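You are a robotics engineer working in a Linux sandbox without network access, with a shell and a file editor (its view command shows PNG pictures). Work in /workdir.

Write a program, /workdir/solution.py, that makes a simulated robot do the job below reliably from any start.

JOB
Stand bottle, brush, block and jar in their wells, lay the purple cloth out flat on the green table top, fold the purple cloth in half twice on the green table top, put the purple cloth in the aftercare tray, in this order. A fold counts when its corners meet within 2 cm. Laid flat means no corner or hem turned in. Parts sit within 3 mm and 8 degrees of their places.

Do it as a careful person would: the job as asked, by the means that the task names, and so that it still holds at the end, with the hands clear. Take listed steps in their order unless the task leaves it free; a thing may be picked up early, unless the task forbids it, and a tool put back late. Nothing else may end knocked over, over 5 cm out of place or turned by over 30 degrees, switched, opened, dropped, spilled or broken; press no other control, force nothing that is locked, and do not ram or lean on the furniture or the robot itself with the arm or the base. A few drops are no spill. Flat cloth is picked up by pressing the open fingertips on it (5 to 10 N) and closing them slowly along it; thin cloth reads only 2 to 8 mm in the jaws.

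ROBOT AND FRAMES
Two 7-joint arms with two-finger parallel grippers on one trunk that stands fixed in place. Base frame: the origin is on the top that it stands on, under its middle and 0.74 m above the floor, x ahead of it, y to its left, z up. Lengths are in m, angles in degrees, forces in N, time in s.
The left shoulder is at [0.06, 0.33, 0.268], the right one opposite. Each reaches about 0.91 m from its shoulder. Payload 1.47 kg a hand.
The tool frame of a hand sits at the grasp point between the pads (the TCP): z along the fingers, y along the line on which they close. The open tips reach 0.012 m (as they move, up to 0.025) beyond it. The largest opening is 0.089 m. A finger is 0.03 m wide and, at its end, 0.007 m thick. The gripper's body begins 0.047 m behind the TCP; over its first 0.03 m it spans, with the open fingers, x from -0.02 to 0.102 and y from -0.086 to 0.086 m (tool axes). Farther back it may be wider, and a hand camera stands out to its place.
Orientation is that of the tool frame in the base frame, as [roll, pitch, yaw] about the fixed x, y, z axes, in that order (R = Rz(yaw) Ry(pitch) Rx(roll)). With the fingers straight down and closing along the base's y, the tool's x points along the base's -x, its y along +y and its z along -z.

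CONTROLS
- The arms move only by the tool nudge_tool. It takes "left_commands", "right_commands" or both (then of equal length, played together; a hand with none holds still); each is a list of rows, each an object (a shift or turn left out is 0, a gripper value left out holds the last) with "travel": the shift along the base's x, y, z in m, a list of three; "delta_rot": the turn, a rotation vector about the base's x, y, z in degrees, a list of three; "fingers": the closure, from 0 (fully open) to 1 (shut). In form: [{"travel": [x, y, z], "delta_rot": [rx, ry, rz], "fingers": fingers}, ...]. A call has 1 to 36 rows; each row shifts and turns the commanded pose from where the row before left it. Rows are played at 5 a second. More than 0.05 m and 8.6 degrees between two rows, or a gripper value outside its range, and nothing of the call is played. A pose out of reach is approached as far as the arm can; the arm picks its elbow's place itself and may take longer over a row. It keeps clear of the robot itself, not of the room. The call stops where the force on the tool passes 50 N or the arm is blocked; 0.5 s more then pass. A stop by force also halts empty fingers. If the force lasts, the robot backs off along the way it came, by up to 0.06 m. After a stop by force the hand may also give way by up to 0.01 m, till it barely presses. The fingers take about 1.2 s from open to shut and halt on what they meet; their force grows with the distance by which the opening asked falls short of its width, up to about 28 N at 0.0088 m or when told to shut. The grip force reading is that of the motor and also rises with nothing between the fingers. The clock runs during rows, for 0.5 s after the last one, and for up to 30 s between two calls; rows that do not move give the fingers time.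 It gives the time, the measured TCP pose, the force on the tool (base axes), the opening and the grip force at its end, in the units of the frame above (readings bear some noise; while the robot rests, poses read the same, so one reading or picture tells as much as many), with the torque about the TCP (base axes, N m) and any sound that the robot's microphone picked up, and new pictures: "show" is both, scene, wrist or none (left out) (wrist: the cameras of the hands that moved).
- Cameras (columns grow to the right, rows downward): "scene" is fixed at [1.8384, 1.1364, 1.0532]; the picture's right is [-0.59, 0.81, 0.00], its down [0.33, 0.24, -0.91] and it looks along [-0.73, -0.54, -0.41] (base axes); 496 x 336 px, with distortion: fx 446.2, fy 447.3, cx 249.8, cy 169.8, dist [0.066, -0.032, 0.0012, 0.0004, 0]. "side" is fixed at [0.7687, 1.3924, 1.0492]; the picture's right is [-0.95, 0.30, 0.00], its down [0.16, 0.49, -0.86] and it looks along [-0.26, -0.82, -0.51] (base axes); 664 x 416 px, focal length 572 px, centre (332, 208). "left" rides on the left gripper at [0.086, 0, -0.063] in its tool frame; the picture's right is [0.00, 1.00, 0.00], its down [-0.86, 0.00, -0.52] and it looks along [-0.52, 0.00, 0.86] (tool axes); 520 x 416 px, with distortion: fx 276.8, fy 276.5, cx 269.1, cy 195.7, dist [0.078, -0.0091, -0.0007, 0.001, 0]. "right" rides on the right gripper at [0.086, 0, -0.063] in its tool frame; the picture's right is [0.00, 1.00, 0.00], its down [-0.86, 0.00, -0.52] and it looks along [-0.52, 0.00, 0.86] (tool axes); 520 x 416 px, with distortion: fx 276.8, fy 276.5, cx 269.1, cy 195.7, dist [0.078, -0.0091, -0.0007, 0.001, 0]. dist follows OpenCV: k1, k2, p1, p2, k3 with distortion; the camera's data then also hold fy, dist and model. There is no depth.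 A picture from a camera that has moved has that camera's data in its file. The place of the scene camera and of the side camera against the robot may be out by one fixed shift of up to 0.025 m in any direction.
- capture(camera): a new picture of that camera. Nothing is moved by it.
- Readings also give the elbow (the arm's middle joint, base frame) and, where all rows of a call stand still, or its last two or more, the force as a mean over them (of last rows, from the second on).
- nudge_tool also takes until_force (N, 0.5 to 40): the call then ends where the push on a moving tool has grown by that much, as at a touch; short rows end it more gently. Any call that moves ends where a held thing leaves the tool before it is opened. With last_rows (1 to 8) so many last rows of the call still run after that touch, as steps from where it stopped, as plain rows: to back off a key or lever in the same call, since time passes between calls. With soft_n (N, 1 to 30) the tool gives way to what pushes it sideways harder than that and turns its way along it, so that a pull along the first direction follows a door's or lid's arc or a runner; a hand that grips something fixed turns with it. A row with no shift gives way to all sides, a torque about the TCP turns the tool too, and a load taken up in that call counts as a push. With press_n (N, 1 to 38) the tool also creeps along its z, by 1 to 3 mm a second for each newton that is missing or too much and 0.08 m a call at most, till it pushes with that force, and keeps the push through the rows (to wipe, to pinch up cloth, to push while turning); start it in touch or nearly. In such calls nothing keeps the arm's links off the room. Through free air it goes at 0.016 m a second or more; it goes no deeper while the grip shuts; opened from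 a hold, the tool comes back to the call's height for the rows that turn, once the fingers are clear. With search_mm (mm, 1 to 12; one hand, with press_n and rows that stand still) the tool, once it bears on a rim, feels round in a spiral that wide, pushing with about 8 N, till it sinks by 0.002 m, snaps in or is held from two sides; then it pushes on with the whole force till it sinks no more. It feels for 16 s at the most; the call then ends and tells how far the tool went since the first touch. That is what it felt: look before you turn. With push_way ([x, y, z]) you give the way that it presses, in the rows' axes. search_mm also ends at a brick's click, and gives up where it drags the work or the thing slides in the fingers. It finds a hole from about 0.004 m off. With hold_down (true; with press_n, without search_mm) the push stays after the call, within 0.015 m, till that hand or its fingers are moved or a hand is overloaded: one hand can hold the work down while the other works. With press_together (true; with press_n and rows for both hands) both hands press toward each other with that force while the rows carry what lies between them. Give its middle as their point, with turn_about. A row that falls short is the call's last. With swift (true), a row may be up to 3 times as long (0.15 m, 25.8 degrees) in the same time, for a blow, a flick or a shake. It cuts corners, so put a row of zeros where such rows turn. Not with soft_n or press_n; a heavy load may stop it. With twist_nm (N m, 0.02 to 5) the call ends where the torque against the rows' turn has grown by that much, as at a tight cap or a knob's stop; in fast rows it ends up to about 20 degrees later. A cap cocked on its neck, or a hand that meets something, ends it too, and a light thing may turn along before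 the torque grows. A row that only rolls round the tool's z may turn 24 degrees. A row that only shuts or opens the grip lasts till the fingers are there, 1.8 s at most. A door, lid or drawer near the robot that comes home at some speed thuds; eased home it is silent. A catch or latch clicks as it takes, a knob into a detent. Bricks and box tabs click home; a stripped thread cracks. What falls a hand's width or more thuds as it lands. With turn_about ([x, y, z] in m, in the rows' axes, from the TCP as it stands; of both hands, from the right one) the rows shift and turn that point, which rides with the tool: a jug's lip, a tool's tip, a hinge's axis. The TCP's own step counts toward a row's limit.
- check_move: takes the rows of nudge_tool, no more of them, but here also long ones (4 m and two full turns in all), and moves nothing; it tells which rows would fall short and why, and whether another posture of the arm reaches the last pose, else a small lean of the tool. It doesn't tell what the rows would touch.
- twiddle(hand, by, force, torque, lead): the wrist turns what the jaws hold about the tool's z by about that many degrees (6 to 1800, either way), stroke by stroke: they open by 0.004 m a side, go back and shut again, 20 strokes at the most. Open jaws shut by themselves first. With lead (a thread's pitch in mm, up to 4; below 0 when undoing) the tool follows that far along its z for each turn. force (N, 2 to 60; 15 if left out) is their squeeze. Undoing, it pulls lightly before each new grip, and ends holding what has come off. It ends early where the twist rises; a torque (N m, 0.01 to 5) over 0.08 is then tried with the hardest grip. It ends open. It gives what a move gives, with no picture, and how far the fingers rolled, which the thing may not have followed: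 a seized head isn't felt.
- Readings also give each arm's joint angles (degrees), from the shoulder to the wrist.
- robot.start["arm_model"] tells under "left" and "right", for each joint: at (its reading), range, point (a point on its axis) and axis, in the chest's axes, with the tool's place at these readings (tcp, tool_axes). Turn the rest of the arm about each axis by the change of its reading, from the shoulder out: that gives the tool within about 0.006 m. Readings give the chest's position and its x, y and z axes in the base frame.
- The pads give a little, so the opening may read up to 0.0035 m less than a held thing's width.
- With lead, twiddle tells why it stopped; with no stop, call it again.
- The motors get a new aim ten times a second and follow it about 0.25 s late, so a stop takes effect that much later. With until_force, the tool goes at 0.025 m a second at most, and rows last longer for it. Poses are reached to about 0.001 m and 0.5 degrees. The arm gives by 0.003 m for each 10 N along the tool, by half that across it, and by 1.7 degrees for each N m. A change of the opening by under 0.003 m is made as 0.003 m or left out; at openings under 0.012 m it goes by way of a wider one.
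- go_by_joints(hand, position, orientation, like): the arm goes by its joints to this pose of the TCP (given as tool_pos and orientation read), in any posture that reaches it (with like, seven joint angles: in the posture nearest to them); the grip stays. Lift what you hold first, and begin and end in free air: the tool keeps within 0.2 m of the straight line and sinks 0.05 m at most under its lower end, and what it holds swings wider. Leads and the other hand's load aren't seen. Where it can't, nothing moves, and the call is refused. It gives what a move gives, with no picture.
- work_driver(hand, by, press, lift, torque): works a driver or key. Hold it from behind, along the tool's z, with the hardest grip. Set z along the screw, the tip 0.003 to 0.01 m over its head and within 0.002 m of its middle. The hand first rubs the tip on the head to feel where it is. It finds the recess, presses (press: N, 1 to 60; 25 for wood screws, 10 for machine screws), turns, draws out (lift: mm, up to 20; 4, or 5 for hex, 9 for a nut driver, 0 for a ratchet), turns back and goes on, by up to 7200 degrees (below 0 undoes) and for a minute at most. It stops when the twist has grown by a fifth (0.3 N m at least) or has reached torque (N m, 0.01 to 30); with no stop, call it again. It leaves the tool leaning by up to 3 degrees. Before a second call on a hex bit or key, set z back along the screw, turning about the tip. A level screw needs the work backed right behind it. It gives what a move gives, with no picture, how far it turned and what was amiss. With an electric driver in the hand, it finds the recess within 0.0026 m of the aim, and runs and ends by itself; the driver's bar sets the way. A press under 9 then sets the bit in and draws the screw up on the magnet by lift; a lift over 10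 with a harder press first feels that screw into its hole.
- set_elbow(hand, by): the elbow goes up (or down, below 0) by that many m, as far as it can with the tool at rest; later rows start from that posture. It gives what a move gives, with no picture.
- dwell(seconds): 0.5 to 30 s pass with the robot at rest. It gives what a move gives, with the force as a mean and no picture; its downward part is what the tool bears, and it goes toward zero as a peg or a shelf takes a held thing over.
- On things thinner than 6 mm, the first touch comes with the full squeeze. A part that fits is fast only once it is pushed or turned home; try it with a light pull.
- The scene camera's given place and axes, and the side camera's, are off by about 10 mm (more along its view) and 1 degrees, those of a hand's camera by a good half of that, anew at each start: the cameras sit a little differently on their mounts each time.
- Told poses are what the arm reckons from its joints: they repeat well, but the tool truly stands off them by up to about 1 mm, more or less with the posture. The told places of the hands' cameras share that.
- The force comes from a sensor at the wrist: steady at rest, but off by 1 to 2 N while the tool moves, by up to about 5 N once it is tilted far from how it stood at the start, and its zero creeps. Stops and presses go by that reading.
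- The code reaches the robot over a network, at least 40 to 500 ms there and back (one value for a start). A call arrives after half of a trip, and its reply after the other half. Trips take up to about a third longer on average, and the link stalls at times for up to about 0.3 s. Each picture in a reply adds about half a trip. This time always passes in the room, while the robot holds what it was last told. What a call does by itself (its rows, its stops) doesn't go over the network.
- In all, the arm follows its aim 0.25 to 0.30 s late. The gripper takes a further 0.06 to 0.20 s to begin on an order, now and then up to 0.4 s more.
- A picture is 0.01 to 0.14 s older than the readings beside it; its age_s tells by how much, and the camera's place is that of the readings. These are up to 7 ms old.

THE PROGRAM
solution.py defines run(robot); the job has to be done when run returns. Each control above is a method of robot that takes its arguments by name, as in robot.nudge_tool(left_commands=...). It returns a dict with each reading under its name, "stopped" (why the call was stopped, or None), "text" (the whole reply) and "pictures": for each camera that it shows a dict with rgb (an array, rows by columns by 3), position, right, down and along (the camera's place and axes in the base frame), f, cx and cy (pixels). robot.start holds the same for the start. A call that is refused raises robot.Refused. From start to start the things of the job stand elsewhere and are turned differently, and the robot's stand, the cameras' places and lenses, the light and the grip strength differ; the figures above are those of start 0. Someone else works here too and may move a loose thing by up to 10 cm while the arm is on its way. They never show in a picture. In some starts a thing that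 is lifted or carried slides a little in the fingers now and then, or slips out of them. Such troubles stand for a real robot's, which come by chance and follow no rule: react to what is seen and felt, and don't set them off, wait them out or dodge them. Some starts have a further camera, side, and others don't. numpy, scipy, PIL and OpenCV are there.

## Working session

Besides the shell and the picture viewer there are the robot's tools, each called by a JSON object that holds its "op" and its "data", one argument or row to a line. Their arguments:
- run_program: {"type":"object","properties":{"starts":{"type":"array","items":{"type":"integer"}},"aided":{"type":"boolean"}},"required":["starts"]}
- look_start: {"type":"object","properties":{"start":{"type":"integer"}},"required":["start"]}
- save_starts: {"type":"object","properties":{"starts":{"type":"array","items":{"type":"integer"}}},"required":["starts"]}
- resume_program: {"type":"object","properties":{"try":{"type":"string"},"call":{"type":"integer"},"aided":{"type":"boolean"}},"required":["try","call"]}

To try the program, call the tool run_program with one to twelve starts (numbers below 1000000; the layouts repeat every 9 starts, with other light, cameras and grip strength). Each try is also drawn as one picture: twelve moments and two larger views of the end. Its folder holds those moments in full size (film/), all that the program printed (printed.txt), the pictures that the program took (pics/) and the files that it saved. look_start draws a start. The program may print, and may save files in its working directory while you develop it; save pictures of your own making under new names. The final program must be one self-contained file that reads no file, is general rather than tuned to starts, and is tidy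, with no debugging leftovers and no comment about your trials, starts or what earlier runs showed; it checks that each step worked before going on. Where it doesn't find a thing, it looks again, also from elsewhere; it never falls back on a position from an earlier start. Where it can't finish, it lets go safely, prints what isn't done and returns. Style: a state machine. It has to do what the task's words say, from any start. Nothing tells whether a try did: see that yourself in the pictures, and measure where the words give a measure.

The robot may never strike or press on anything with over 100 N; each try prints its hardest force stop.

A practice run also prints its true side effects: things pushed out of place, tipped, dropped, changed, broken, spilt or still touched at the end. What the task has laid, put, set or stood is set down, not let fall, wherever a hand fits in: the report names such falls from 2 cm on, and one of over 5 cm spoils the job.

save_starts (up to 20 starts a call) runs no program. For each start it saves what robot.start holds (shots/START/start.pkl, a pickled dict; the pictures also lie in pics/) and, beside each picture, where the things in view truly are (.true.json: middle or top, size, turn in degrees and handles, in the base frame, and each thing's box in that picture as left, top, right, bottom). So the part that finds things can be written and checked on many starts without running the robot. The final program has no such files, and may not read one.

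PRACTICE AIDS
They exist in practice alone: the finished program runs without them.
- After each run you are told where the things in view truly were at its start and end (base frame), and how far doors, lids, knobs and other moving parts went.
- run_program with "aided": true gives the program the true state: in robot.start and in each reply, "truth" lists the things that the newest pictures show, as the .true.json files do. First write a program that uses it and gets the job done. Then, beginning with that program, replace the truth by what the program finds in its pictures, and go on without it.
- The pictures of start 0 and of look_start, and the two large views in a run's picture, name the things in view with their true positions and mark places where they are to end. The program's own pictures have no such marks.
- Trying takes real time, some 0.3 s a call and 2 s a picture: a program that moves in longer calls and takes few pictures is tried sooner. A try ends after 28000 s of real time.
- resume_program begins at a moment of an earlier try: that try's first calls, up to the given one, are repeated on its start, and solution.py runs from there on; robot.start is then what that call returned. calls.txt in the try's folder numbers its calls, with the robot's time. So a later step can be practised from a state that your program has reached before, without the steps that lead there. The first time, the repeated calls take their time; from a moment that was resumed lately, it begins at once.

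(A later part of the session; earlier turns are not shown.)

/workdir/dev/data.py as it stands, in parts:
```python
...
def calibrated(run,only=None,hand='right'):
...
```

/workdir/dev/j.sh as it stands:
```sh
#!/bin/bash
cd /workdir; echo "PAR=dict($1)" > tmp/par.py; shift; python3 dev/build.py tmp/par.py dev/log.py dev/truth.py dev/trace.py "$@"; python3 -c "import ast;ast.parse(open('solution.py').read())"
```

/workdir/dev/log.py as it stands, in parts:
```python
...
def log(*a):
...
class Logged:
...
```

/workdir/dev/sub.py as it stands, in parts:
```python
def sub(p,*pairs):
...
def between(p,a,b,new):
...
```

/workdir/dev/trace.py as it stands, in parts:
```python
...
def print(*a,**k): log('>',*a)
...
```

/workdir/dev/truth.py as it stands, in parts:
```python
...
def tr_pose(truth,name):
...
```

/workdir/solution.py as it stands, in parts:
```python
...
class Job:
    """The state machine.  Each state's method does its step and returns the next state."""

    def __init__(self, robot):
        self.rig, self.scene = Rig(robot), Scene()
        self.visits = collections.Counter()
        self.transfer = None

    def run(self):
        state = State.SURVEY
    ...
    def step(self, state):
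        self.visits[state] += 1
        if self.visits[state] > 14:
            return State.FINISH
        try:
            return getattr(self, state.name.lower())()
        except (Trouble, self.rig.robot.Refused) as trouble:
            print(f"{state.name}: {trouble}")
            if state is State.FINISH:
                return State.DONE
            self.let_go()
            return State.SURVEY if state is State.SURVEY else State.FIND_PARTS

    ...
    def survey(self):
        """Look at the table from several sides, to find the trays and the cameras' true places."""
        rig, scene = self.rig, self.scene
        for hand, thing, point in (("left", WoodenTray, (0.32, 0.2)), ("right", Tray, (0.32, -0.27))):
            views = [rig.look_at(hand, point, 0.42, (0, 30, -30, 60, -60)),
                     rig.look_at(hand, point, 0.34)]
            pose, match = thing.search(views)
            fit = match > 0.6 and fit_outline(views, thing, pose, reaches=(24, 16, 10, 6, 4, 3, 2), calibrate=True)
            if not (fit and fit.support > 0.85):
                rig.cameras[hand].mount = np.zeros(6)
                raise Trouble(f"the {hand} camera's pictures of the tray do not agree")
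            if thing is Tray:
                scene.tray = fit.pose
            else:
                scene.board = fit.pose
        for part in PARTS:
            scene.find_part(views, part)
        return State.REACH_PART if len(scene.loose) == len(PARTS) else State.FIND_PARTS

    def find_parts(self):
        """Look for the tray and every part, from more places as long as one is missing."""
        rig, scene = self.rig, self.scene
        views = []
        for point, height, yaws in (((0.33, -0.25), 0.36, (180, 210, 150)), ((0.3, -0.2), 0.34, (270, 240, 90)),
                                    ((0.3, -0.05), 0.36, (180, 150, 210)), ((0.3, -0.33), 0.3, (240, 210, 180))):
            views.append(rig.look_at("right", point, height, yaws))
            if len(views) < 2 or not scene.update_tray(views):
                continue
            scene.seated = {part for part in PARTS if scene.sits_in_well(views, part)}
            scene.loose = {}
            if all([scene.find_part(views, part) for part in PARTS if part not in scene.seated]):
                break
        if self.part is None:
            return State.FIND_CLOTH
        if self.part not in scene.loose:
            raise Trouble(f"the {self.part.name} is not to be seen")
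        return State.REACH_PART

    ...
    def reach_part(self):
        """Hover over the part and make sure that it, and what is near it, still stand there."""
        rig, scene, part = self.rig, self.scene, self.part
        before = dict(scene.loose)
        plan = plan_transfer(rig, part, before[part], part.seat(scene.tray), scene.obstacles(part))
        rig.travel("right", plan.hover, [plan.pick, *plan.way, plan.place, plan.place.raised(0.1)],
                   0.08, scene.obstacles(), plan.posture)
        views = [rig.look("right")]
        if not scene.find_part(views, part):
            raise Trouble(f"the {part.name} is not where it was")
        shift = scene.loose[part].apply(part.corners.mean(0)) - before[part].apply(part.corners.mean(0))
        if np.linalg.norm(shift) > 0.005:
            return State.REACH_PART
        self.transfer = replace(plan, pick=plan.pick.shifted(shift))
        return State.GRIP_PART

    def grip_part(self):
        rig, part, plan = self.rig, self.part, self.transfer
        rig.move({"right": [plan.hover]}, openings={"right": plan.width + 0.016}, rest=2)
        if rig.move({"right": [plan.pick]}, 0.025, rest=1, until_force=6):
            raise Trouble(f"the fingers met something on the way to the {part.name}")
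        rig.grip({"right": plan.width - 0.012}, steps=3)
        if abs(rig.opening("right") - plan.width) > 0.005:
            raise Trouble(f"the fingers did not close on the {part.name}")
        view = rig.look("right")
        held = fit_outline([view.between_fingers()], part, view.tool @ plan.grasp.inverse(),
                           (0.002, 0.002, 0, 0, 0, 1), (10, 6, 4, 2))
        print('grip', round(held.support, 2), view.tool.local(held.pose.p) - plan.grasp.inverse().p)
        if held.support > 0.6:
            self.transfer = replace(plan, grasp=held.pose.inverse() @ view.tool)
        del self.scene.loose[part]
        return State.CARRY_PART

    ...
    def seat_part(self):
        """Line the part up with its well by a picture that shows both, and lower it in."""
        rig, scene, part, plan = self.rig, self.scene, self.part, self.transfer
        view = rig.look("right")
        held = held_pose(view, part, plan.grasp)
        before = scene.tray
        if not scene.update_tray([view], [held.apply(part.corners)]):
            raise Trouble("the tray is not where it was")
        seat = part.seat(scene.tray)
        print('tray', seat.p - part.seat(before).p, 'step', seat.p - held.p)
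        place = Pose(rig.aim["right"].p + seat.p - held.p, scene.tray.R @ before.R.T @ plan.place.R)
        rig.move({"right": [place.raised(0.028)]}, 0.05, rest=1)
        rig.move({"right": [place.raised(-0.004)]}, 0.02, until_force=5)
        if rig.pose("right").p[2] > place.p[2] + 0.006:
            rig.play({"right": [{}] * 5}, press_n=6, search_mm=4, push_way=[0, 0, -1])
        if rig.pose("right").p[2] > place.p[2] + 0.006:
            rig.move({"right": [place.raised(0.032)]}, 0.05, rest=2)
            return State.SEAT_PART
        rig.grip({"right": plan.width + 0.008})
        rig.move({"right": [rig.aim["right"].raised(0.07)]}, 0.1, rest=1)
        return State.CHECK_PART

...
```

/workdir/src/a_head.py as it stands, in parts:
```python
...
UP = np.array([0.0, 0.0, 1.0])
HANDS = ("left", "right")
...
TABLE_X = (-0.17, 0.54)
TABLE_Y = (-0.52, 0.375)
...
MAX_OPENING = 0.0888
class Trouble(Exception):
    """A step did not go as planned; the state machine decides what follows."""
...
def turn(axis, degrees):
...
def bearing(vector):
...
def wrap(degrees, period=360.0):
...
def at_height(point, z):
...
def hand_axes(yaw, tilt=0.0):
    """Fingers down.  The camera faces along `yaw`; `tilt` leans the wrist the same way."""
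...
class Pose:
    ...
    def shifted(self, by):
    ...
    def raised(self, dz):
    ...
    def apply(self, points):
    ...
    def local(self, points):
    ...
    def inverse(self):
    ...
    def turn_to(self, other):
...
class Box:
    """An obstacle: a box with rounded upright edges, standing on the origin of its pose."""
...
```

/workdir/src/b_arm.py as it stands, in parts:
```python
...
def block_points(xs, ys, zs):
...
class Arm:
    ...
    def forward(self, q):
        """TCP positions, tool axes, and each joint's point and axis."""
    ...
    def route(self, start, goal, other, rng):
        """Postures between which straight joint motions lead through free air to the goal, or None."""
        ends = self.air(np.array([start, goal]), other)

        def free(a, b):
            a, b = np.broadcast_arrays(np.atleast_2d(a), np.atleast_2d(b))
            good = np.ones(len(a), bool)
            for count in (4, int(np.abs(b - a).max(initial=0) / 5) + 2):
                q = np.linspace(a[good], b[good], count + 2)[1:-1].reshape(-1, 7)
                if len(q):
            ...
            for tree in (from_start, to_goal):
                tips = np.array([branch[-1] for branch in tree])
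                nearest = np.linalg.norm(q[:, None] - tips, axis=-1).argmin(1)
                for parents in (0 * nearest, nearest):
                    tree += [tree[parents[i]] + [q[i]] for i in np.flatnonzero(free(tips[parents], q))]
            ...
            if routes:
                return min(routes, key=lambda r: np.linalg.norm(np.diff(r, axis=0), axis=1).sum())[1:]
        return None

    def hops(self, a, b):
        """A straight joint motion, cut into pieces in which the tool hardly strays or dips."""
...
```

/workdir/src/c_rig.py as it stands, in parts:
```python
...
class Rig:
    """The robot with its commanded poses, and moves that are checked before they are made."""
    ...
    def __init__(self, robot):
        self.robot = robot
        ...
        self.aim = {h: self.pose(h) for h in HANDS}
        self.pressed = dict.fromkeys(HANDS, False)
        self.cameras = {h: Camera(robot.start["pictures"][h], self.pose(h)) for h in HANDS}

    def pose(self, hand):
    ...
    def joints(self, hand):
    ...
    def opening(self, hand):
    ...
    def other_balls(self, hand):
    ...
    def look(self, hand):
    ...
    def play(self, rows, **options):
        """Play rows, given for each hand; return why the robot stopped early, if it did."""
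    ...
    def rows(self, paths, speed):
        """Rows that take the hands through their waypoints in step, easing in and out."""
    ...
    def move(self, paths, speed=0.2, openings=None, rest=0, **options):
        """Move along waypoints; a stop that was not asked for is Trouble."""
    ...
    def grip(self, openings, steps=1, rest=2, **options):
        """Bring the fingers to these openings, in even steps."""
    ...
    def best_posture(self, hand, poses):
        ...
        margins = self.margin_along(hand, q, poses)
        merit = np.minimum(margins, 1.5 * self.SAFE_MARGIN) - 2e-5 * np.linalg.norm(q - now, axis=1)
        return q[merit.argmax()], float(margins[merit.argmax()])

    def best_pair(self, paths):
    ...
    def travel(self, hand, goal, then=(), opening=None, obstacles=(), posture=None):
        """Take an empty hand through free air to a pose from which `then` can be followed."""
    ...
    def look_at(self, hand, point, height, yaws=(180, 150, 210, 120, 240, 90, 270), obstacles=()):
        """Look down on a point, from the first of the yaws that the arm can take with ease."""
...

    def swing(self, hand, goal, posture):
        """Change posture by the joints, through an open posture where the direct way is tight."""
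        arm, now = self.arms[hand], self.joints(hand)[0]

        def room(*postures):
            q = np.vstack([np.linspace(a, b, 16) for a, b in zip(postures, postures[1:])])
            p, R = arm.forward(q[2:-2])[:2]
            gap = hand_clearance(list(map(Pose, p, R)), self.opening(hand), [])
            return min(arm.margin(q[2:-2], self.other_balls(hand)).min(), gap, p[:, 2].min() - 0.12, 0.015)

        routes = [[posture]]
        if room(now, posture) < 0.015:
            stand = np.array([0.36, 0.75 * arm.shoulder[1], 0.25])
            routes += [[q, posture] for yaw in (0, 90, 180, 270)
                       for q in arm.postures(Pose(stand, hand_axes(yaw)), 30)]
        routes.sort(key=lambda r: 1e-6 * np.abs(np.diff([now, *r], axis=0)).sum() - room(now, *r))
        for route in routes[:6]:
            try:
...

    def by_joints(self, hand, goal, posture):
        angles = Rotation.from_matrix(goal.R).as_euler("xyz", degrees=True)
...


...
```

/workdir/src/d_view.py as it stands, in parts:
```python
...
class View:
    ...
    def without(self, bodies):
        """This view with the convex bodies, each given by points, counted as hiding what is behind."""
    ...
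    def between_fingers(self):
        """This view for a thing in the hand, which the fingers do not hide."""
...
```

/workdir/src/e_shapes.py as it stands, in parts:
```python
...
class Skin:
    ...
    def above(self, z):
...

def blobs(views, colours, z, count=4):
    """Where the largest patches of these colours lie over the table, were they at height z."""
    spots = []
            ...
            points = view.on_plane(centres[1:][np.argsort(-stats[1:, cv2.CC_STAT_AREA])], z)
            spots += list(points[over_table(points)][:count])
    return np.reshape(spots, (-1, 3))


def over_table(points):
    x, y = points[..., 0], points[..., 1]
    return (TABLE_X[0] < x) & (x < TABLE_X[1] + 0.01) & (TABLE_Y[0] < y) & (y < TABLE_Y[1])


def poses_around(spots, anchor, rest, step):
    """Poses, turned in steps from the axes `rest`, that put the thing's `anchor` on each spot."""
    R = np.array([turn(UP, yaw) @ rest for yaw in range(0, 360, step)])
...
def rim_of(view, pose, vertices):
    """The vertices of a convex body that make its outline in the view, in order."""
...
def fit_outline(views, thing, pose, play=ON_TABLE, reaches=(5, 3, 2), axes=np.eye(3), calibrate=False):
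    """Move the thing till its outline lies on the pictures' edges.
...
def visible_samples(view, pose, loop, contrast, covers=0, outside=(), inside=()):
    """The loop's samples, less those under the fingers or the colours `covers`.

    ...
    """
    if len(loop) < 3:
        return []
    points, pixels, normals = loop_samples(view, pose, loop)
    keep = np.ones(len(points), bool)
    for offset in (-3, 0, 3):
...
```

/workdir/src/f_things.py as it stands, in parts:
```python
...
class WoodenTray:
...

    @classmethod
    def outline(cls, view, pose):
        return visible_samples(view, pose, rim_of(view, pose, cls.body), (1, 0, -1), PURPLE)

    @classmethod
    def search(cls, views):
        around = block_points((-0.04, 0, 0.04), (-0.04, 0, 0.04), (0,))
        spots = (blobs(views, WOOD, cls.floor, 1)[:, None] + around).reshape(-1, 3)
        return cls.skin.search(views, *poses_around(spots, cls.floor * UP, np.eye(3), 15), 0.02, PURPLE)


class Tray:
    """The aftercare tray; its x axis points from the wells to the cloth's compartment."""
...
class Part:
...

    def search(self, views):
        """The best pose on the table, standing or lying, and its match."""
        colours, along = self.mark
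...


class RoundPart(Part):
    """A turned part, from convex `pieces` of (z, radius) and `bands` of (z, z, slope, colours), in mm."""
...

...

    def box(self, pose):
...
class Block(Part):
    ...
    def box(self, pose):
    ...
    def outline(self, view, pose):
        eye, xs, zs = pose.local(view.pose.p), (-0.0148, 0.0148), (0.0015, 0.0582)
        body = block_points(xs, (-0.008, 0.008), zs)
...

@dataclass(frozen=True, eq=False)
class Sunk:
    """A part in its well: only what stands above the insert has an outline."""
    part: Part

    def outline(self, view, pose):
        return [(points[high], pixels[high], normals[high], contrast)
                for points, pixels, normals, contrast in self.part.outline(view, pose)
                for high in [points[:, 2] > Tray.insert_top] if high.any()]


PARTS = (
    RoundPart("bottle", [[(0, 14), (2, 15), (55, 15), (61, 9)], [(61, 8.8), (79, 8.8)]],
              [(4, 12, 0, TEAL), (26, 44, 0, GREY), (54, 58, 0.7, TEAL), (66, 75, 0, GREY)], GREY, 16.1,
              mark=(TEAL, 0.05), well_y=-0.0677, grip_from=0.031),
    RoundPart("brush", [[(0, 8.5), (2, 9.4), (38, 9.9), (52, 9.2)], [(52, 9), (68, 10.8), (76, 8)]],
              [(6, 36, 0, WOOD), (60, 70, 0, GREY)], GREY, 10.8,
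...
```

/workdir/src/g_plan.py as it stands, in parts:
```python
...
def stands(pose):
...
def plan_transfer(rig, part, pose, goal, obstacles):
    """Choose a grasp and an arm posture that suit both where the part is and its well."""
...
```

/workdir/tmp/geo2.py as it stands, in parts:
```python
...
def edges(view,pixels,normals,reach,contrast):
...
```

View /workdir/tmp/o.png

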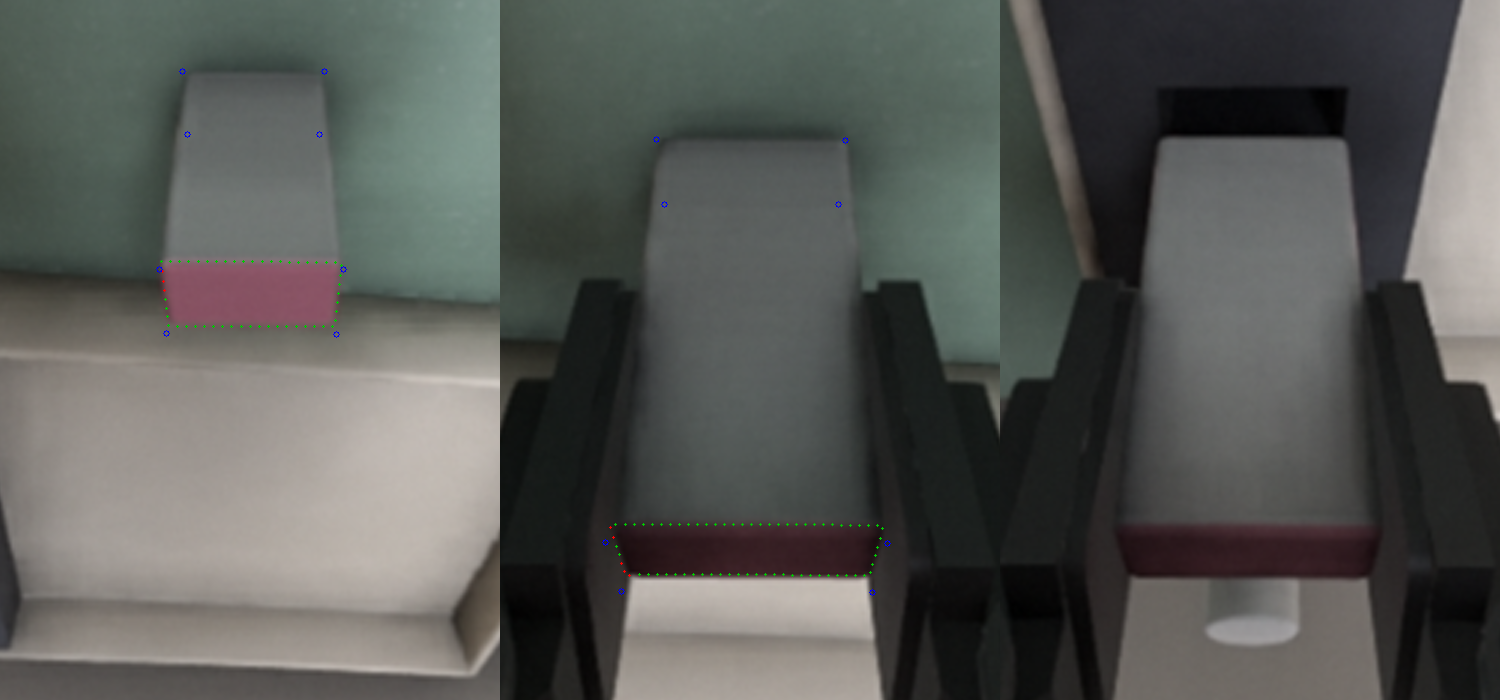

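```bash
cd /workdir && cat > tmp/e.py <<'E'
exec(open('/workdir/dev/sub.py').read())
between('f_things.py','''@dataclass(frozen=True, eq=False)
class Sunk:''','PARTS = (','''@dataclass(frozen=True, eq=False)
class Portion:
    """A thing of which only the outline inside a box, in its own frame, is to count."""
    thing: object
    low: tuple = (-1, -1, -1)
    high: tuple = (1, 1, 1)

    def outline(self, view, pose):
        return [(points[kept], pixels[kept], normals[kept], contrast)
                for points, pixels, normals, contrast in self.thing.outline(view, pose)
                for kept in [((points > self.low) & (points < self.high)).all(1)] if kept.any()]


''')
between('f_things.py','''        eye, xs, zs = pose.local(view.pose.p), (-0.0148''','@dataclass(frozen=True, eq=False)\nclass Portion','''        eye, xs, zs = pose.local(view.pose.p), (-0.0148, 0.0148), (0.0005, 0.0582)
        body = block_points(xs, (-0.008, 0.008), zs)
        pink = [rim_of(view, pose, body[body[:, axis] == end]) for axis, ends in ((0, xs), (2, zs))
                for end, side in zip(ends, (-1, 1)) if side * (eye[axis] - end) > 0.02]
        lines = visible_samples(view, pose, rim_of(view, pose, body), None, outside=pink)
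        return lines + [line for k, rim in enumerate(pink) for line in
                        visible_samples(view, pose, rim, (1, -1, 0), outside=pink[:k] + pink[k + 1:])]


''')
between('f_things.py','''    def search(self, views):
        """The best pose on the table, standing''','class RoundPart','''    def search(self, views, floor=0.0, within=over_table):
        """The best fit, standing or lying on the floor at that height, if any is convincing."""
        colours, along = self.mark
        around = block_points((-0.01, 0, 0.01), (-0.01, 0, 0.01), (0,))
        rests = [(np.eye(3), along, 0.0), (turn((1, 0, 0), 90), self.size[1] / 2, 0.1)]
        rests += [] if self.round else [(turn((0, 1, 0), 90), self.size[0] / 2, 0.1)]
        best = (0.0, None)
        for rest, height, doubt in rests:
            spots = (blobs(views, colours, floor + height, 6, within)[:, None] + around).reshape(-1, 3)
            step = 360 if self.round and not doubt else 15
            pose, match = self.skin.search(views, *poses_around(spots, along * UP, rest, step), 0.006)
            fit = match > 0.35 and fit_outline(views, self, pose, reaches=(6, 4, 3, 2))
            if fit and fit.count > 25 and fit.support > 0.5 and match + fit.support - doubt > max(best[0], 1.15):
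                best = (match + fit.support - doubt, fit.pose)
        return best[1]


''')
sub('e_shapes.py',('''def blobs(views, colours, z, count=4):
    """Where the largest patches of these colours lie over the table, were they at height z."""''','''def over_table(points):
    x, y = points[..., 0], points[..., 1]
    return (TABLE_X[0] < x) & (x < TABLE_X[1] + 0.01) & (TABLE_Y[0] < y) & (y < TABLE_Y[1])


def blobs(views, colours, z, count=4, within=over_table):
    """Where the largest patches of these colours lie, were they at height z."""'''),
('points[over_table(points)][:count]','points[within(points)][:count]'),
('''    return np.reshape(spots, (-1, 3))


def over_table(points):
    x, y = points[..., 0], points[..., 1]
    return (TABLE_X[0] < x) & (x < TABLE_X[1] + 0.01) & (TABLE_Y[0] < y) & (y < TABLE_Y[1])
''','''    return np.reshape(spots, (-1, 3))
'''))
sub('f_things.py',('''    @classmethod
    def search(cls, views):
        anchor =''','''    @classmethod
    def boxes(cls, pose):
        """The insert and the compartment's three outer walls."""
        walls = [((-0.0945, 0), (0.069, 0.194)), ((0.1265, 0), (0.005, 0.194)),
                 ((0, -0.0945), (0.258, 0.005)), ((0, 0.0945), (0.258, 0.005))]
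        return [Box(pose @ Pose(at_height(at, 0), np.eye(3)), (*size, cls.size[2])) for at, size in walls]

    @classmethod
    def search(cls, views):
        anchor ='''))
between('c_rig.py','    def swing(self','    def by_joints','''    def swing(self, hand, goal, posture):
        """Change posture by the joints, along a route that keeps clear of everything."""
        arm = self.arms[hand]
        for _ in range(4):
            now = self.joints(hand)[0]
            route = arm.route(now, posture, self.other_balls(hand), self.chance)
            try:
                for q in [hop for a, b in zip([now, *route], route) for hop in arm.hops(a, b)][:-1]:
                    p, R = arm.forward(q[None])[:2]
                    self.by_joints(hand, Pose(p[0], R[0]), q)
                if route:
                    return self.by_joints(hand, goal, posture)
            except self.robot.Refused:
                continue
        raise Trouble(f"the {hand} arm cannot change its posture")

''')
sub('b_arm.py',('''[1:]
        return None
''','''[1:]
        return []
'''),('''lead through free air to the goal, or None."""''','''lead through free air to the goal, if any."""'''))
sub('c_rig.py',('''        self.pressed = dict.fromkeys(HANDS, False)
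''','''        self.pressed = dict.fromkeys(HANDS, False)
        self.chance = np.random.default_rng(0)
'''),('''        merit = np.minimum(margins, 1.5 * self.SAFE_MARGIN) - 2e-5 * np.linalg.norm(q - now, axis=1)
''','''        merit = np.minimum(margins, 1.5 * self.SAFE_MARGIN) - 2e-5 * np.linalg.norm(q - now, axis=1)
        merit[:held.sum()] += 0.01 * (margins[:held.sum()] > 0.015)
'''))
E
python3 tmp/e.py; cat > src/l_scene.py <<'E'
# ---------------------------------------------------------------- what stands where

class Scene:
    """Where the trays and the parts were last seen."""

    def __init__(self):
        self.tray = self.board = None
        self.loose = {}
        self.seated = set()

    def parts(self):
        return {**self.loose, **{part: part.seat(self.tray) for part in self.seated}}

    def obstacles(self, but=None):
        boxes = (Tray.boxes(self.tray) if self.tray else []) + ([Box(self.board, WoodenTray.size)] if self.board else [])
        return boxes + [part.box(pose) for part, pose in self.parts().items() if part is not but]

    def clear_of_parts(self, views, but=None, also=()):
        bodies = [pose.apply(part.corners) for part, pose in self.parts().items() if part is not but]
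        return [view.without(bodies + list(also)) for view in views]

    def update_tray(self, views, also=()):
        """Refit the aftercare tray, or find it anew; say whether it was seen."""
        fit = fit_outline(self.clear_of_parts(views, also=also), Tray, self.tray, reaches=(10, 6, 3, 2))
        if not (fit.support > 0.6 and fit.count > 50):
            pose, match = Tray.search(views)
            fit = match > 0.5 and fit_outline(views, Tray, pose, reaches=(12, 8, 5, 3, 2))
            if not (fit and fit.support > 0.6 and fit.count > 120):
                return False
        self.tray = fit.pose
        return True

    def update_board(self, views):
        pose, match = WoodenTray.search(views)
        fit = match > 0.7 and fit_outline(views, WoodenTray, pose, reaches=(10, 6, 3, 2))
        if fit and fit.support > 0.75 and fit.count > 80:
            self.board = fit.pose

    def sits_in_well(self, views, part):
        """Whether the views show the part standing on the floor of its well."""
        seat, proud = part.seat(self.tray), Tray.insert_top
        fit = fit_outline(views, Portion(part, low=(-1, -1, proud)), seat, (0.002, 0.002, 0.003, 0, 0, 2), (4, 3, 2))
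        match = part.skin.above(proud).match(views, seat.p[None], seat.R[None])[0]
        print('sits', part.name, round(fit.support, 2), round(match, 2), (fit.pose.p - seat.p).round(4))
        return match > 0.35 and fit.support > 0.45 and np.linalg.norm(fit.pose.p - seat.p) < 0.005

    def find_part(self, views, part):
        """Look for a loose part on the table, then in and on the tray; note and return its pose."""
        others = [pose.apply(other.corners) for other, pose in self.parts().items() if other is not part]
        views = [view.without(others + [self.board.apply(WoodenTray.body)]) for view in views]

        def over(low, high):
            return lambda p: (np.abs(self.tray.local(p)[:, :2] - ((low + high) / 2, 0)) < ((high - low) / 2, 0.095)).all(1)

        for floor, within in ((0.0, lambda p: over_table(p) & ~over(-0.128, 0.128)(p)),
                              (Tray.floor, over(-0.06, 0.128)), (Tray.insert_top, over(-0.128, -0.06))):
            pose = part.search(views, floor, within)
            if pose:
                self.loose[part] = pose
                return pose
        return None

    def find_parts(self, views):
        """Sort the parts into seated and loose ones, those of unique colour first; return the rest."""
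        self.seated = {part for part in PARTS if self.sits_in_well(views, part)}
        self.loose = {}
        bottle, brush, block, jar = PARTS
        return [part for part in (bottle, block, jar, brush)
                if part not in self.seated and not self.find_part(views, part)]

    def well_in_view(self, view, part, held):
        """The part's seat, by the edges round its well, where the camera's errors are the held part's."""
        middle = np.array([Tray.wells_x, part.well_y, Tray.insert_top])
        views = self.clear_of_parts([view], also=[held.apply(part.corners)])
        near = Portion(Tray, middle - (0.04, 0.05, 0.01), middle + (0.04, 0.05, 0.002))
        fit = fit_outline(views, near, self.tray, (0.001, 0.001, 0, 0, 0, 0), (3, 2))
        print('well', round(fit.support, 2), fit.count, fit.pose.p - self.tray.p)
        return part.seat(fit.pose if fit.support > 0.6 else self.tray)


def pose_in_hand(view, part, expected):
    """The held part's pose in the tool frame, free to have slid or turned between the pads."""
    level = hand_axes(bearing(view.tool.R[:, 1]) - 90)
    fits = [fit_outline([view.between_fingers()], part, view.tool @ expected,
                        (0.003, 0.0005, 0.006, 0, 4, 0), reaches, level)
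            for reaches in ((6, 4, 2), (30, 20, 12, 7, 4, 2))]
    print('in hand', [round(fit.support, 2) for fit in fits])
    return view.tool.inverse() @ (fits[1] if fits[1].support > fits[0].support + 0.1 else fits[0]).pose


def foot_in_view(view, part, expected):
    """The held part's pose, shifted sideways till its foot lies on the picture's edges."""
    fit = fit_outline([view.between_fingers()], Portion(part, high=(1, 1, 0.02)), expected,
                      (0.0015, 0.0015, 0, 0, 0, 0), (6, 4, 2))
    print('foot', round(fit.support, 2), fit.count, fit.pose.p - expected.p)
    return fit.pose if fit.support > 0.6 else expected


E
cat > src/m_job.py <<'E'
# ---------------------------------------------------------------- the job

class State(enum.Enum):
    SURVEY = enum.auto()
    FIND_PARTS = enum.auto()
    REACH_PART = enum.auto()
    GRIP_PART = enum.auto()
    CARRY_PART = enum.auto()
    SEAT_PART = enum.auto()
    CHECK_PART = enum.auto()
    PUT_BACK_PART = enum.auto()
    FIND_CLOTH = enum.auto()
    FINISH = enum.auto()
    DONE = enum.auto()


class Job:
    """The state machine.  Each state's method does its step and returns the next state."""

    def __init__(self, robot):
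        self.rig, self.scene = Rig(robot), Scene()
        self.visits = collections.Counter()
        self.transfer = self.gripped = None

    def run(self):
        state = State.SURVEY
        while state is not State.DONE:
            state = self.step(state)

    def step(self, state):
        self.visits[state] += 1
        if self.visits[state] > 14:
            return State.FINISH
        try:
            return getattr(self, state.name.lower())()
        except (Trouble, self.rig.robot.Refused) as trouble:
            print(f"{state.name}: {trouble}")
            if state is State.FINISH:
                return State.DONE
            if state in (State.CARRY_PART, State.SEAT_PART) and self.holds_part():
                return State.PUT_BACK_PART
            self.let_go()
            return State.SURVEY if state is State.SURVEY else State.FIND_PARTS

    def let_go(self):
        rig = self.rig
        for hand in HANDS:
            if rig.aim[hand].p[2] < rig.HIGH:
                rig.grip({hand: min(rig.opening(hand) + 0.012, MAX_OPENING)})
                rig.play(rig.rows({hand: [rig.aim[hand].raised(0.1)]}, 0.1))

    @property
    def part(self):
        return next((part for part in PARTS if part not in self.scene.seated), None)

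    def holds_part(self):
        return abs(self.rig.opening("right") - self.transfer.width) < 0.005

    # ------------------------------------------------------------ looking round

    def survey(self):
        """Look at the table from several sides, to find the trays and the cameras' true places."""
        rig, scene = self.rig, self.scene
        for hand, thing, point in (("left", WoodenTray, (0.32, 0.2)), ("right", Tray, (0.32, -0.27))):
            views = [rig.look_at(hand, point, 0.42, (0, 30, -30, 60, -60)),
                     rig.look_at(hand, point, 0.34)]
            pose, match = thing.search(views)
            fit = match > 0.6 and fit_outline(views, thing, pose, reaches=(24, 16, 10, 6, 4, 3, 2), calibrate=True)
            if not (fit and fit.support > 0.8):
                rig.cameras[hand].mount = np.zeros(6)
                raise Trouble(f"the {hand} camera's pictures of the tray do not agree")
            if thing is Tray:
                scene.tray = fit.pose
            else:
                scene.board = fit.pose
        return State.FIND_PARTS if scene.find_parts(views) else State.REACH_PART

    def find_parts(self):
        """Look for the tray and every part, from more places as long as one is missing."""
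        rig, scene = self.rig, self.scene
        views, missing = [], PARTS
        for point, height, yaws in (((0.33, -0.25), 0.36, (180, 210, 150)), ((0.3, -0.2), 0.34, (270, 240, 90)),
                                    ((0.3, -0.05), 0.36, (180, 150, 210)), ((0.3, -0.33), 0.3, (240, 210, 180))):
            views.append(rig.look_at("right", point, height, yaws))
            if len(views) > 1 and scene.update_tray(views):
                scene.update_board(views)
                missing = scene.find_parts(views)
                if not missing:
                    break
        if self.part in missing:
            raise Trouble(f"the {self.part.name} is not to be seen")
        return State.REACH_PART if self.part else State.FIND_CLOTH

    # ------------------------------------------------------------ the parts

    def reach_part(self):
        """Hover over the part and make sure that it still stands there."""
        rig, scene, part = self.rig, self.scene, self.part
        before = scene.loose[part]
        plan = plan_transfer(rig, part, before, part.seat(scene.tray), scene.obstacles(part))
        rig.travel("right", plan.hover, [plan.pick, *plan.way, plan.place, plan.place.raised(0.1)],
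                   0.08, scene.obstacles(), plan.posture)
        now = scene.find_part([rig.look("right")], part)
        if not now:
            raise Trouble(f"the {part.name} is not where it was")
        shift = now.apply(part.corners.mean(0)) - before.apply(part.corners.mean(0))
        if np.linalg.norm(shift) > 0.005:
            return State.REACH_PART
        self.transfer = replace(plan, pick=plan.pick.shifted(shift))
        return State.GRIP_PART

    def grip_part(self):
        rig, part, plan = self.rig, self.part, self.transfer
        rig.move({"right": [plan.hover]}, openings={"right": plan.width + 0.016}, rest=2)
        if rig.move({"right": [plan.pick]}, 0.025, rest=1, until_force=6):
            raise Trouble(f"the fingers met something on the way to the {part.name}")
        rig.grip({"right": plan.width - 0.012}, steps=3)
        if not self.holds_part():
            raise Trouble(f"the fingers did not close on the {part.name}")
        view = rig.look("right")
        held = foot_in_view(view, part, view.tool @ plan.grasp.inverse())
        self.transfer = replace(plan, grasp=held.inverse() @ view.tool)
        self.gripped = pose_in_hand(view, part, self.transfer.grasp.inverse())
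        del self.scene.loose[part]
        return State.CARRY_PART

    def carry_part(self):
        rig, plan = self.rig, self.transfer
        rig.move({"right": plan.way[:1]}, 0.1)
        rig.move({"right": [*plan.way[1:], plan.place.raised(0.032)]}, 0.15, rest=2)
        return State.SEAT_PART

    def seat_part(self):
        """Line the part up with its well by a picture that shows both, and lower it in."""
        rig, scene, part, plan = self.rig, self.scene, self.part, self.transfer
        if not self.holds_part():
            raise Trouble(f"the {part.name} has slipped out")
        view = rig.look("right")
        slide = pose_in_hand(view, part, self.gripped) @ self.gripped.inverse()
        held = slide @ plan.grasp.inverse()
        print('slide', held.p - plan.grasp.inverse().p, held.turn_to(plan.grasp.inverse()))
        if np.linalg.norm(held.apply(part.corners) - plan.grasp.local(part.corners), axis=1).max() < 0.002:
            held = plan.grasp.inverse()
        held = foot_in_view(view, part, view.tool @ held)
        if not scene.update_tray([view], [held.apply(part.corners)]):
            raise Trouble("the tray is not where it was")
        seat = scene.well_in_view(view, part, held)
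        spin = bearing(held.R[:, 0]) if part.round else bearing(seat.R[:, 0])
        upright = turn(UP, wrap(spin - bearing(held.R[:, 0]), 180) + bearing(held.R[:, 0]))
        place = Pose(seat.p, upright) @ held.inverse() @ view.tool
        place = Pose(place.p + rig.aim["right"].p - view.tool.p, place.R)
        print('step', place.p - rig.aim['right'].p, rig.aim['right'].turn_to(place))
        rig.move({"right": [place.raised(0.028)]}, 0.05, rest=1)
        rig.move({"right": [place.raised(-0.004)]}, 0.02, until_force=5)
        if rig.pose("right").p[2] > place.p[2] + 0.006:
            rig.play({"right": [{}] * 5}, press_n=6, search_mm=4, push_way=[0, 0, -1])
        if rig.pose("right").p[2] > place.p[2] + 0.006:
            rig.move({"right": [place.raised(0.032)]}, 0.05, rest=2)
            raise Trouble(f"the {part.name} does not go into its well")
        rig.grip({"right": plan.width + 0.008})
        rig.move({"right": [rig.aim["right"].raised(0.07)]}, 0.1, rest=1)
        return State.CHECK_PART

    def check_part(self):
        scene, part = self.scene, self.part
        views = [self.rig.look("right")]
        if not (scene.update_tray(views, [part.seat(scene.tray).apply(part.corners)]) and scene.sits_in_well(views, part)):
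            return State.FIND_PARTS
        scene.seated.add(part)
        return State.REACH_PART if self.part in scene.loose else State.FIND_PARTS

    def put_back_part(self):
        """Set the held part down where it came from, so that the hand is free to look round."""
        rig, plan = self.rig, self.transfer
        way = [rig.aim["right"], *plan.way[::-1]]
        nearest = 1 + int(np.argmin([np.linalg.norm(pose.p - way[0].p) for pose in way[1:]]))
        rig.move({"right": way[nearest:]}, 0.1)
        rig.move({"right": [plan.pick.raised(-0.004)]}, 0.025, until_force=5)
        self.let_go()
        return State.FIND_PARTS

    def find_cloth(self):
        return State.FINISH

    def finish(self):
        return State.DONE


def run(robot):
    Job(robot).run()
E
cat >> dev/trace.py <<'E'
_seat=Scene.well_in_view
def well_in_view(self,view,part,held):
    r=_seat(self,view,part,held);T=LOGGED[0].truth
    if T and tr_pose(T,part.name) and tr_pose(T,'aftercare tray'):
        t=tr_pose(T,part.name).p-part.seat(tr_pose(T,'aftercare tray')).p
        log('> TRUE',part.name,'err of held-seat (mm)',(1e3*((held.p-r.p)-t)).round(1))
    return r
Scene.well_in_view=well_in_view
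LOGGED=[]
def run(robot):
    try: LOGGED.append(Logged(robot));Job(LOGGED[0]).run()
    except Exception: log(traceback.format_exc())
E
dev/j.sh ""; cat > tmp/a.py <<'E'
exec(open('/workdir/dev/data.py').read())
import builtins
for s in range(11,19):
    V,fit=calibrated('052_start%d'%s,(1,))
    S=[v for v in V.values() if v.tag=='SURVEY' and v.hand=='right'][:2]
    sc=Scene();sc.tray=fit.pose;sc.board=calibrated('052_start%d'%s,(1,),'left')[1].pose
    t=time.time();print=lambda *a:0;m=sc.find_parts(S);print=builtins.print
    print(s,round(fit.support,2),[p.name for p in m],[(p.name,q.p.round(3).tolist(),stands(q)) for p,q in sc.loose.items()],round(time.time()-t,1))
E
python3 tmp/a.py
```

```text
11 0.89 [] [('bottle', [0.36, -0.16, -0.0], np.True_), ('block', [0.354, -0.113, -0.0], np.True_), ('jar', [0.443, -0.113, -0.0], np.True_), ('brush', [0.26, -0.176, -0.0], np.True_)] 0.9
12 0.96 [] [('bottle', [0.347, -0.155, -0.0], np.True_), ('block', [0.333, -0.235, -0.0], np.True_), ('jar', [0.48, -0.157, -0.0], np.True_), ('brush', [0.2, -0.131, -0.0], np.True_)] 0.8
13 0.95 [] [('bottle', [0.208, -0.148, -0.0], np.True_), ('block', [0.321, -0.172, -0.0], np.True_), ('jar', [0.432, -0.149, 0.0], np.True_), ('brush', [0.246, -0.202, 0.0], np.True_)] 0.9
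14 0.96 [] [('bottle', [0.257, -0.12, -0.0], np.True_), ('block', [0.404, -0.221, -0.0], np.True_), ('jar', [0.463, -0.135, -0.0], np.True_), ('brush', [0.313, -0.132, -0.0], np.True_)] 1.0
15 0.96 [] [('bottle', [0.306, -0.148, -0.0], np.True_), ('block', [0.349, -0.235, -0.0], np.True_), ('jar', [0.415, -0.135, -0.0], np.True_), ('brush', [0.245, -0.127, 0.0], np.True_)] 0.8
16 0.93 [] [('bottle', [0.273, -0.256, -0.0], np.True_), ('block', [0.356, -0.131, -0.0], np.True_), ('jar', [0.493, -0.118, -0.0], np.True_), ('brush', [0.231, -0.166, 0.0], np.True_)] 0.9
17 0.96 [] [('bottle', [0.176, -0.23, -0.0], np.True_), ('block', [0.328, -0.252, -0.0], np.True_), ('jar', [0.47, -0.191, -0.0], np.True_), ('brush', [0.258, -0.221, 0.0], np.True_)] 0.8
18 0.91 ['block'] [('bottle', [0.187, -0.214, -0.0], np.True_), ('jar', [0.467, -0.193, -0.0], np.True_), ('brush', [0.267, -0.153, -0.0], np.True_)] 0.7
```

{"op": "run_program", "data": {
  "starts": [11,12,14,15,16,17],
  "aided": true
}}

```text
start 11: the program ran to its end; ended at 244 s after 124 calls; force stops 0; side effects: none; picture: runs/053_start11/film.png
truly, at the start (base frame, m): aftercare tray middle [0.357, -0.382, 0.014], turned 88.0 degrees; chain wash bottle middle [0.359, -0.16, 0.04], turned 76.0 degrees; chain brush middle [0.26, -0.176, 0.038], turned 77.0 degrees; buffing block middle [0.353, -0.112, 0.03], turned 113.0 degrees; polish jar middle [0.442, -0.112, 0.021], turned 86.0 degrees; purple cloth middle [0.341, 0.232, 0.013], its own corners [[0.453, 0.169, 0.001], [0.467, 0.329, 0.003], [0.196, 0.301, 0.001], [0.205, 0.143, 0.007]], 61% lying open; green table top top [0.185, -0.073, 0.0], turned -90.0 degrees; aftercare tray top [0.389, -0.383, 0.004], turned -92.0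 degrees; wooden tray middle [0.245, 0.144, 0.009], turned 82.0 degrees
truly, at the end (base frame, m): aftercare tray middle [0.357, -0.381, 0.014], turned 88.0 degrees; chain wash bottle middle [0.263, -0.444, 0.044], turned 76.0 degrees; chain brush middle [0.264, -0.403, 0.042], turned 77.0 degrees; buffing block middle [0.265, -0.366, 0.034], turned 88.0 degrees; polish jar middle [0.267, -0.316, 0.025], turned 86.0 degrees; purple cloth middle [0.341, 0.232, 0.013], its own corners [[0.453, 0.169, 0.001], [0.467, 0.329, 0.003], [0.196, 0.301, 0.001], [0.205, 0.143, 0.007]], 61% lying open; green table top top [0.185, -0.073, 0.0], turned -90.0 degrees; aftercare tray top [0.389, -0.382, 0.004], turned -92.0 degrees; wooden tray middle [0.245, 0.144, 0.009], turned 82.0 degrees; battery pack middle [0.27, 0.468, 0.025], turned 90.0 degrees; red lead middle [0.385, 0.538, 0.003]; lens stand middle [0.269, 0.57, 0.055], turned 90.0 degrees

start 12: the program ran to its end; ended at 250 s after 122 calls; force stops 0; side effects: none; picture: runs/053_start12/film.png
truly, at the start (base frame, m): aftercare tray middle [0.369, -0.384, 0.014], turned 89.0 degrees; chain wash bottle middle [0.346, -0.156, 0.04], turned 124.0 degrees; chain brush middle [0.2, -0.131, 0.038], turned 78.0 degrees; buffing block middle [0.333, -0.235, 0.03], turned 71.0 degrees; polish jar middle [0.481, -0.157, 0.021], turned 67.0 degrees; purple cloth middle [0.341, 0.231, 0.015], its own corners [[0.459, 0.182, 0.006], [0.465, 0.319, 0.023], [0.198, 0.301, 0.006], [0.205, 0.143, 0.007]], 60% lying open; green table top top [0.185, -0.073, 0.0], turned -90.0 degrees; aftercare tray top [0.401, -0.384, 0.004], turned -91.0 degrees; wooden tray middle [0.303, 0.222, 0.009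], turned 91.0 degrees
truly, at the end (base frame, m): aftercare tray middle [0.37, -0.386, 0.014], turned 88.0 degrees; chain wash bottle middle [0.275, -0.449, 0.044], turned 125.0 degrees; chain brush middle [0.277, -0.408, 0.042], turned 33.0 degrees; buffing block middle [0.279, -0.37, 0.034], turned 88.0 degrees; polish jar middle [0.281, -0.321, 0.025], turned 67.0 degrees; purple cloth middle [0.341, 0.231, 0.015], its own corners [[0.459, 0.182, 0.006], [0.465, 0.319, 0.023], [0.198, 0.301, 0.006], [0.205, 0.143, 0.007]], 60% lying open; green table top top [0.185, -0.073, 0.0], turned -90.0 degrees; aftercare tray top [0.402, -0.387, 0.004], turned -92.0 degrees; wooden tray middle [0.303, 0.222, 0.009], turned 91.0 degrees; battery pack middle [0.27, 0.468, 0.025], turned 90.0 degrees; red lead middle [0.385, 0.538, 0.003]; lens stand middle [0.269, 0.57, 0.055], turned 90.0 degrees

start 14: the program ran to its end; ended at 175 s after 97 calls; force stops 0; side effects: none; picture: runs/053_start14/film.png
truly, at the start (base frame, m): aftercare tray middle [0.379, -0.384, 0.014], turned 90.0 degrees; chain wash bottle middle [0.257, -0.12, 0.04], turned 106.0 degrees; chain brush middle [0.313, -0.132, 0.038], turned 110.0 degrees; buffing block middle [0.405, -0.221, 0.03], turned 89.0 degrees; polish jar middle [0.464, -0.135, 0.021], turned 109.0 degrees; purple cloth middle [0.341, 0.23, 0.014], its own corners [[0.463, 0.172, 0.006], [0.462, 0.318, 0.006], [0.196, 0.299, 0.008], [0.204, 0.143, 0.007]], 60% lying open; green table top top [0.185, -0.072, 0.0], turned -90.0 degrees; aftercare tray top [0.411, -0.384, 0.004], turned -90.0 degrees; wooden tray middle [0.338, 0.216, 0.009], turned 93.0 degrees
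truly, at the end (base frame, m): aftercare tray middle [0.38, -0.384, 0.014], turned 90.0 degrees; chain wash bottle middle [0.287, -0.452, 0.044], turned 107.0 degrees; chain brush middle [0.288, -0.41, 0.042], turned 110.0 degrees; buffing block middle [0.288, -0.372, 0.034], turned 90.0 degrees; polish jar middle [0.288, -0.323, 0.025], turned 109.0 degrees; purple cloth middle [0.341, 0.23, 0.014], its own corners [[0.463, 0.172, 0.006], [0.462, 0.318, 0.006], [0.196, 0.299, 0.008], [0.204, 0.143, 0.007]], 60% lying open; green table top top [0.185, -0.072, 0.0], turned -90.0 degrees; aftercare tray top [0.412, -0.384, 0.004], turned -90.0 degrees; wooden tray middle [0.338, 0.216, 0.009], turned 93.0 degrees; battery pack middle [0.27, 0.468, 0.025], turned 90.0 degrees; red lead middle [0.385, 0.538, 0.003]; lens stand middle [0.269, 0.57, 0.055], turned 90.0 degrees

start 15: the program ran to its end; ended at 276 s after 110 calls; force stops 0; side effects: none; picture: runs/053_start15/film.png
truly, at the start (base frame, m): aftercare tray middle [0.378, -0.396, 0.014], turned 88.0 degrees; chain wash bottle middle [0.306, -0.148, 0.04], turned 52.0 degrees; chain brush middle [0.245, -0.127, 0.038], turned 65.0 degrees; buffing block middle [0.349, -0.235, 0.03], turned 117.0 degrees; polish jar middle [0.416, -0.135, 0.021], turned 98.0 degrees; purple cloth middle [0.341, 0.235, 0.011], its own corners [[0.455, 0.157, 0.001], [0.467, 0.328, 0.003], [0.196, 0.299, 0.001], [0.208, 0.145, 0.006]], 61% lying open; green table top top [0.185, -0.072, 0.0], turned -90.0 degrees; aftercare tray top [0.41, -0.398, 0.004], turned -92.0 degrees; wooden tray middle [0.277, 0.115, 0.009], turned 70.0 degrees
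truly, at the end (base frame, m): aftercare tray middle [0.38, -0.4, 0.014], turned 87.0 degrees; chain wash bottle middle [0.285, -0.463, 0.044], turned 52.0 degrees; chain brush middle [0.287, -0.421, 0.042], turned 45.0 degrees; buffing block middle [0.29, -0.383, 0.034], turned 87.0 degrees; polish jar middle [0.292, -0.334, 0.025], turned 98.0 degrees; purple cloth middle [0.341, 0.235, 0.011], its own corners [[0.455, 0.157, 0.001], [0.467, 0.328, 0.003], [0.196, 0.299, 0.001], [0.208, 0.145, 0.006]], 61% lying open; green table top top [0.185, -0.072, 0.0], turned -90.0 degrees; aftercare tray top [0.412, -0.402, 0.004], turned -93.0 degrees; wooden tray middle [0.277, 0.115, 0.009], turned 70.0 degrees; battery pack middle [0.27, 0.468, 0.025], turned 90.0 degrees; red lead middle [0.385, 0.538, 0.003]; lens stand middle [0.269, 0.57, 0.055], turned 90.0 degrees

start 16: the program ran to its end; ended at 264 s after 119 calls; force stops 0; side effects: none; picture: runs/053_start16/film.png
truly, at the start (base frame, m): aftercare tray middle [0.372, -0.402, 0.014], turned 93.0 degrees; chain wash bottle middle [0.273, -0.257, 0.04], turned 66.0 degrees; chain brush middle [0.23, -0.166, 0.038], turned 57.0 degrees; buffing block middle [0.356, -0.131, 0.03], turned 54.0 degrees; polish jar middle [0.493, -0.118, 0.021], turned 116.0 degrees; purple cloth middle [0.341, 0.233, 0.011], its own corners [[0.443, 0.186, 0.003], [0.467, 0.328, 0.003], [0.196, 0.299, 0.001], [0.204, 0.145, 0.007]], 61% lying open; green table top top [0.185, -0.072, 0.0], turned -90.0 degrees; aftercare tray top [0.404, -0.4, 0.004], turned -87.0 degrees; wooden tray middle [0.262, 0.129, 0.009], turned 84.0 degrees
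truly, at the end (base frame, m): aftercare tray middle [0.373, -0.404, 0.014], turned 92.0 degrees; chain wash bottle middle [0.283, -0.475, 0.044], turned 65.0 degrees; chain brush middle [0.282, -0.433, 0.042], turned 12.0 degrees; buffing block middle [0.28, -0.395, 0.034], turned 92.0 degrees; polish jar middle [0.279, -0.346, 0.025], turned 111.0 degrees; purple cloth middle [0.341, 0.233, 0.011], its own corners [[0.443, 0.186, 0.003], [0.467, 0.328, 0.003], [0.196, 0.299, 0.001], [0.204, 0.145, 0.007]], 61% lying open; green table top top [0.185, -0.072, 0.0], turned -90.0 degrees; aftercare tray top [0.405, -0.403, 0.004], turned -88.0 degrees; wooden tray middle [0.262, 0.129, 0.009], turned 84.0 degrees; battery pack middle [0.27, 0.468, 0.025], turned 90.0 degrees; red lead middle [0.385, 0.538, 0.003]; lens stand middle [0.269, 0.57, 0.055], turned 90.0 degrees

start 17: the program ran to its end; ended at 182 s after 80 calls; force stops 0; side effects: none; picture: runs/053_start17/film.png
truly, at the start (base frame, m): aftercare tray middle [0.301, -0.399, 0.014], turned 85.0 degrees; chain wash bottle middle [0.176, -0.23, 0.04], turned 62.0 degrees; chain brush middle [0.257, -0.221, 0.038], turned 96.0 degrees; buffing block middle [0.328, -0.251, 0.03], turned 90.0 degrees; polish jar middle [0.472, -0.19, 0.021], turned 129.0 degrees; purple cloth middle [0.341, 0.238, 0.01], its own corners [[0.447, 0.18, 0.001], [0.468, 0.328, 0.003], [0.196, 0.3, 0.001], [0.207, 0.143, 0.007]], 61% lying open; green table top top [0.185, -0.073, 0.0], turned -90.0 degrees; aftercare tray top [0.333, -0.401, 0.004], turned -95.0 degrees; wooden tray middle [0.272, 0.119, 0.009], turned 103.0 degrees
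truly, at the end (base frame, m): aftercare tray middle [0.302, -0.4, 0.014], turned 85.0 degrees; chain wash bottle middle [0.203, -0.458, 0.044], turned 61.0 degrees; chain brush middle [0.208, -0.416, 0.042], turned 50.0 degrees; buffing block middle [0.211, -0.379, 0.034], turned 84.0 degrees; polish jar middle [0.216, -0.331, 0.025], turned 128.0 degrees; purple cloth middle [0.341, 0.238, 0.01], its own corners [[0.447, 0.18, 0.001], [0.468, 0.328, 0.003], [0.196, 0.3, 0.001], [0.207, 0.143, 0.007]], 61% lying open; green table top top [0.185, -0.073, 0.0], turned -90.0 degrees; aftercare tray top [0.333, -0.403, 0.004], turned -95.0 degrees; wooden tray middle [0.272, 0.119, 0.009], turned 103.0 degrees; battery pack middle [0.27, 0.468, 0.025], turned 90.0 degrees; red lead middle [0.385, 0.538, 0.003]; lens stand middle [0.269, 0.57, 0.055], turned 90.0 degrees
```

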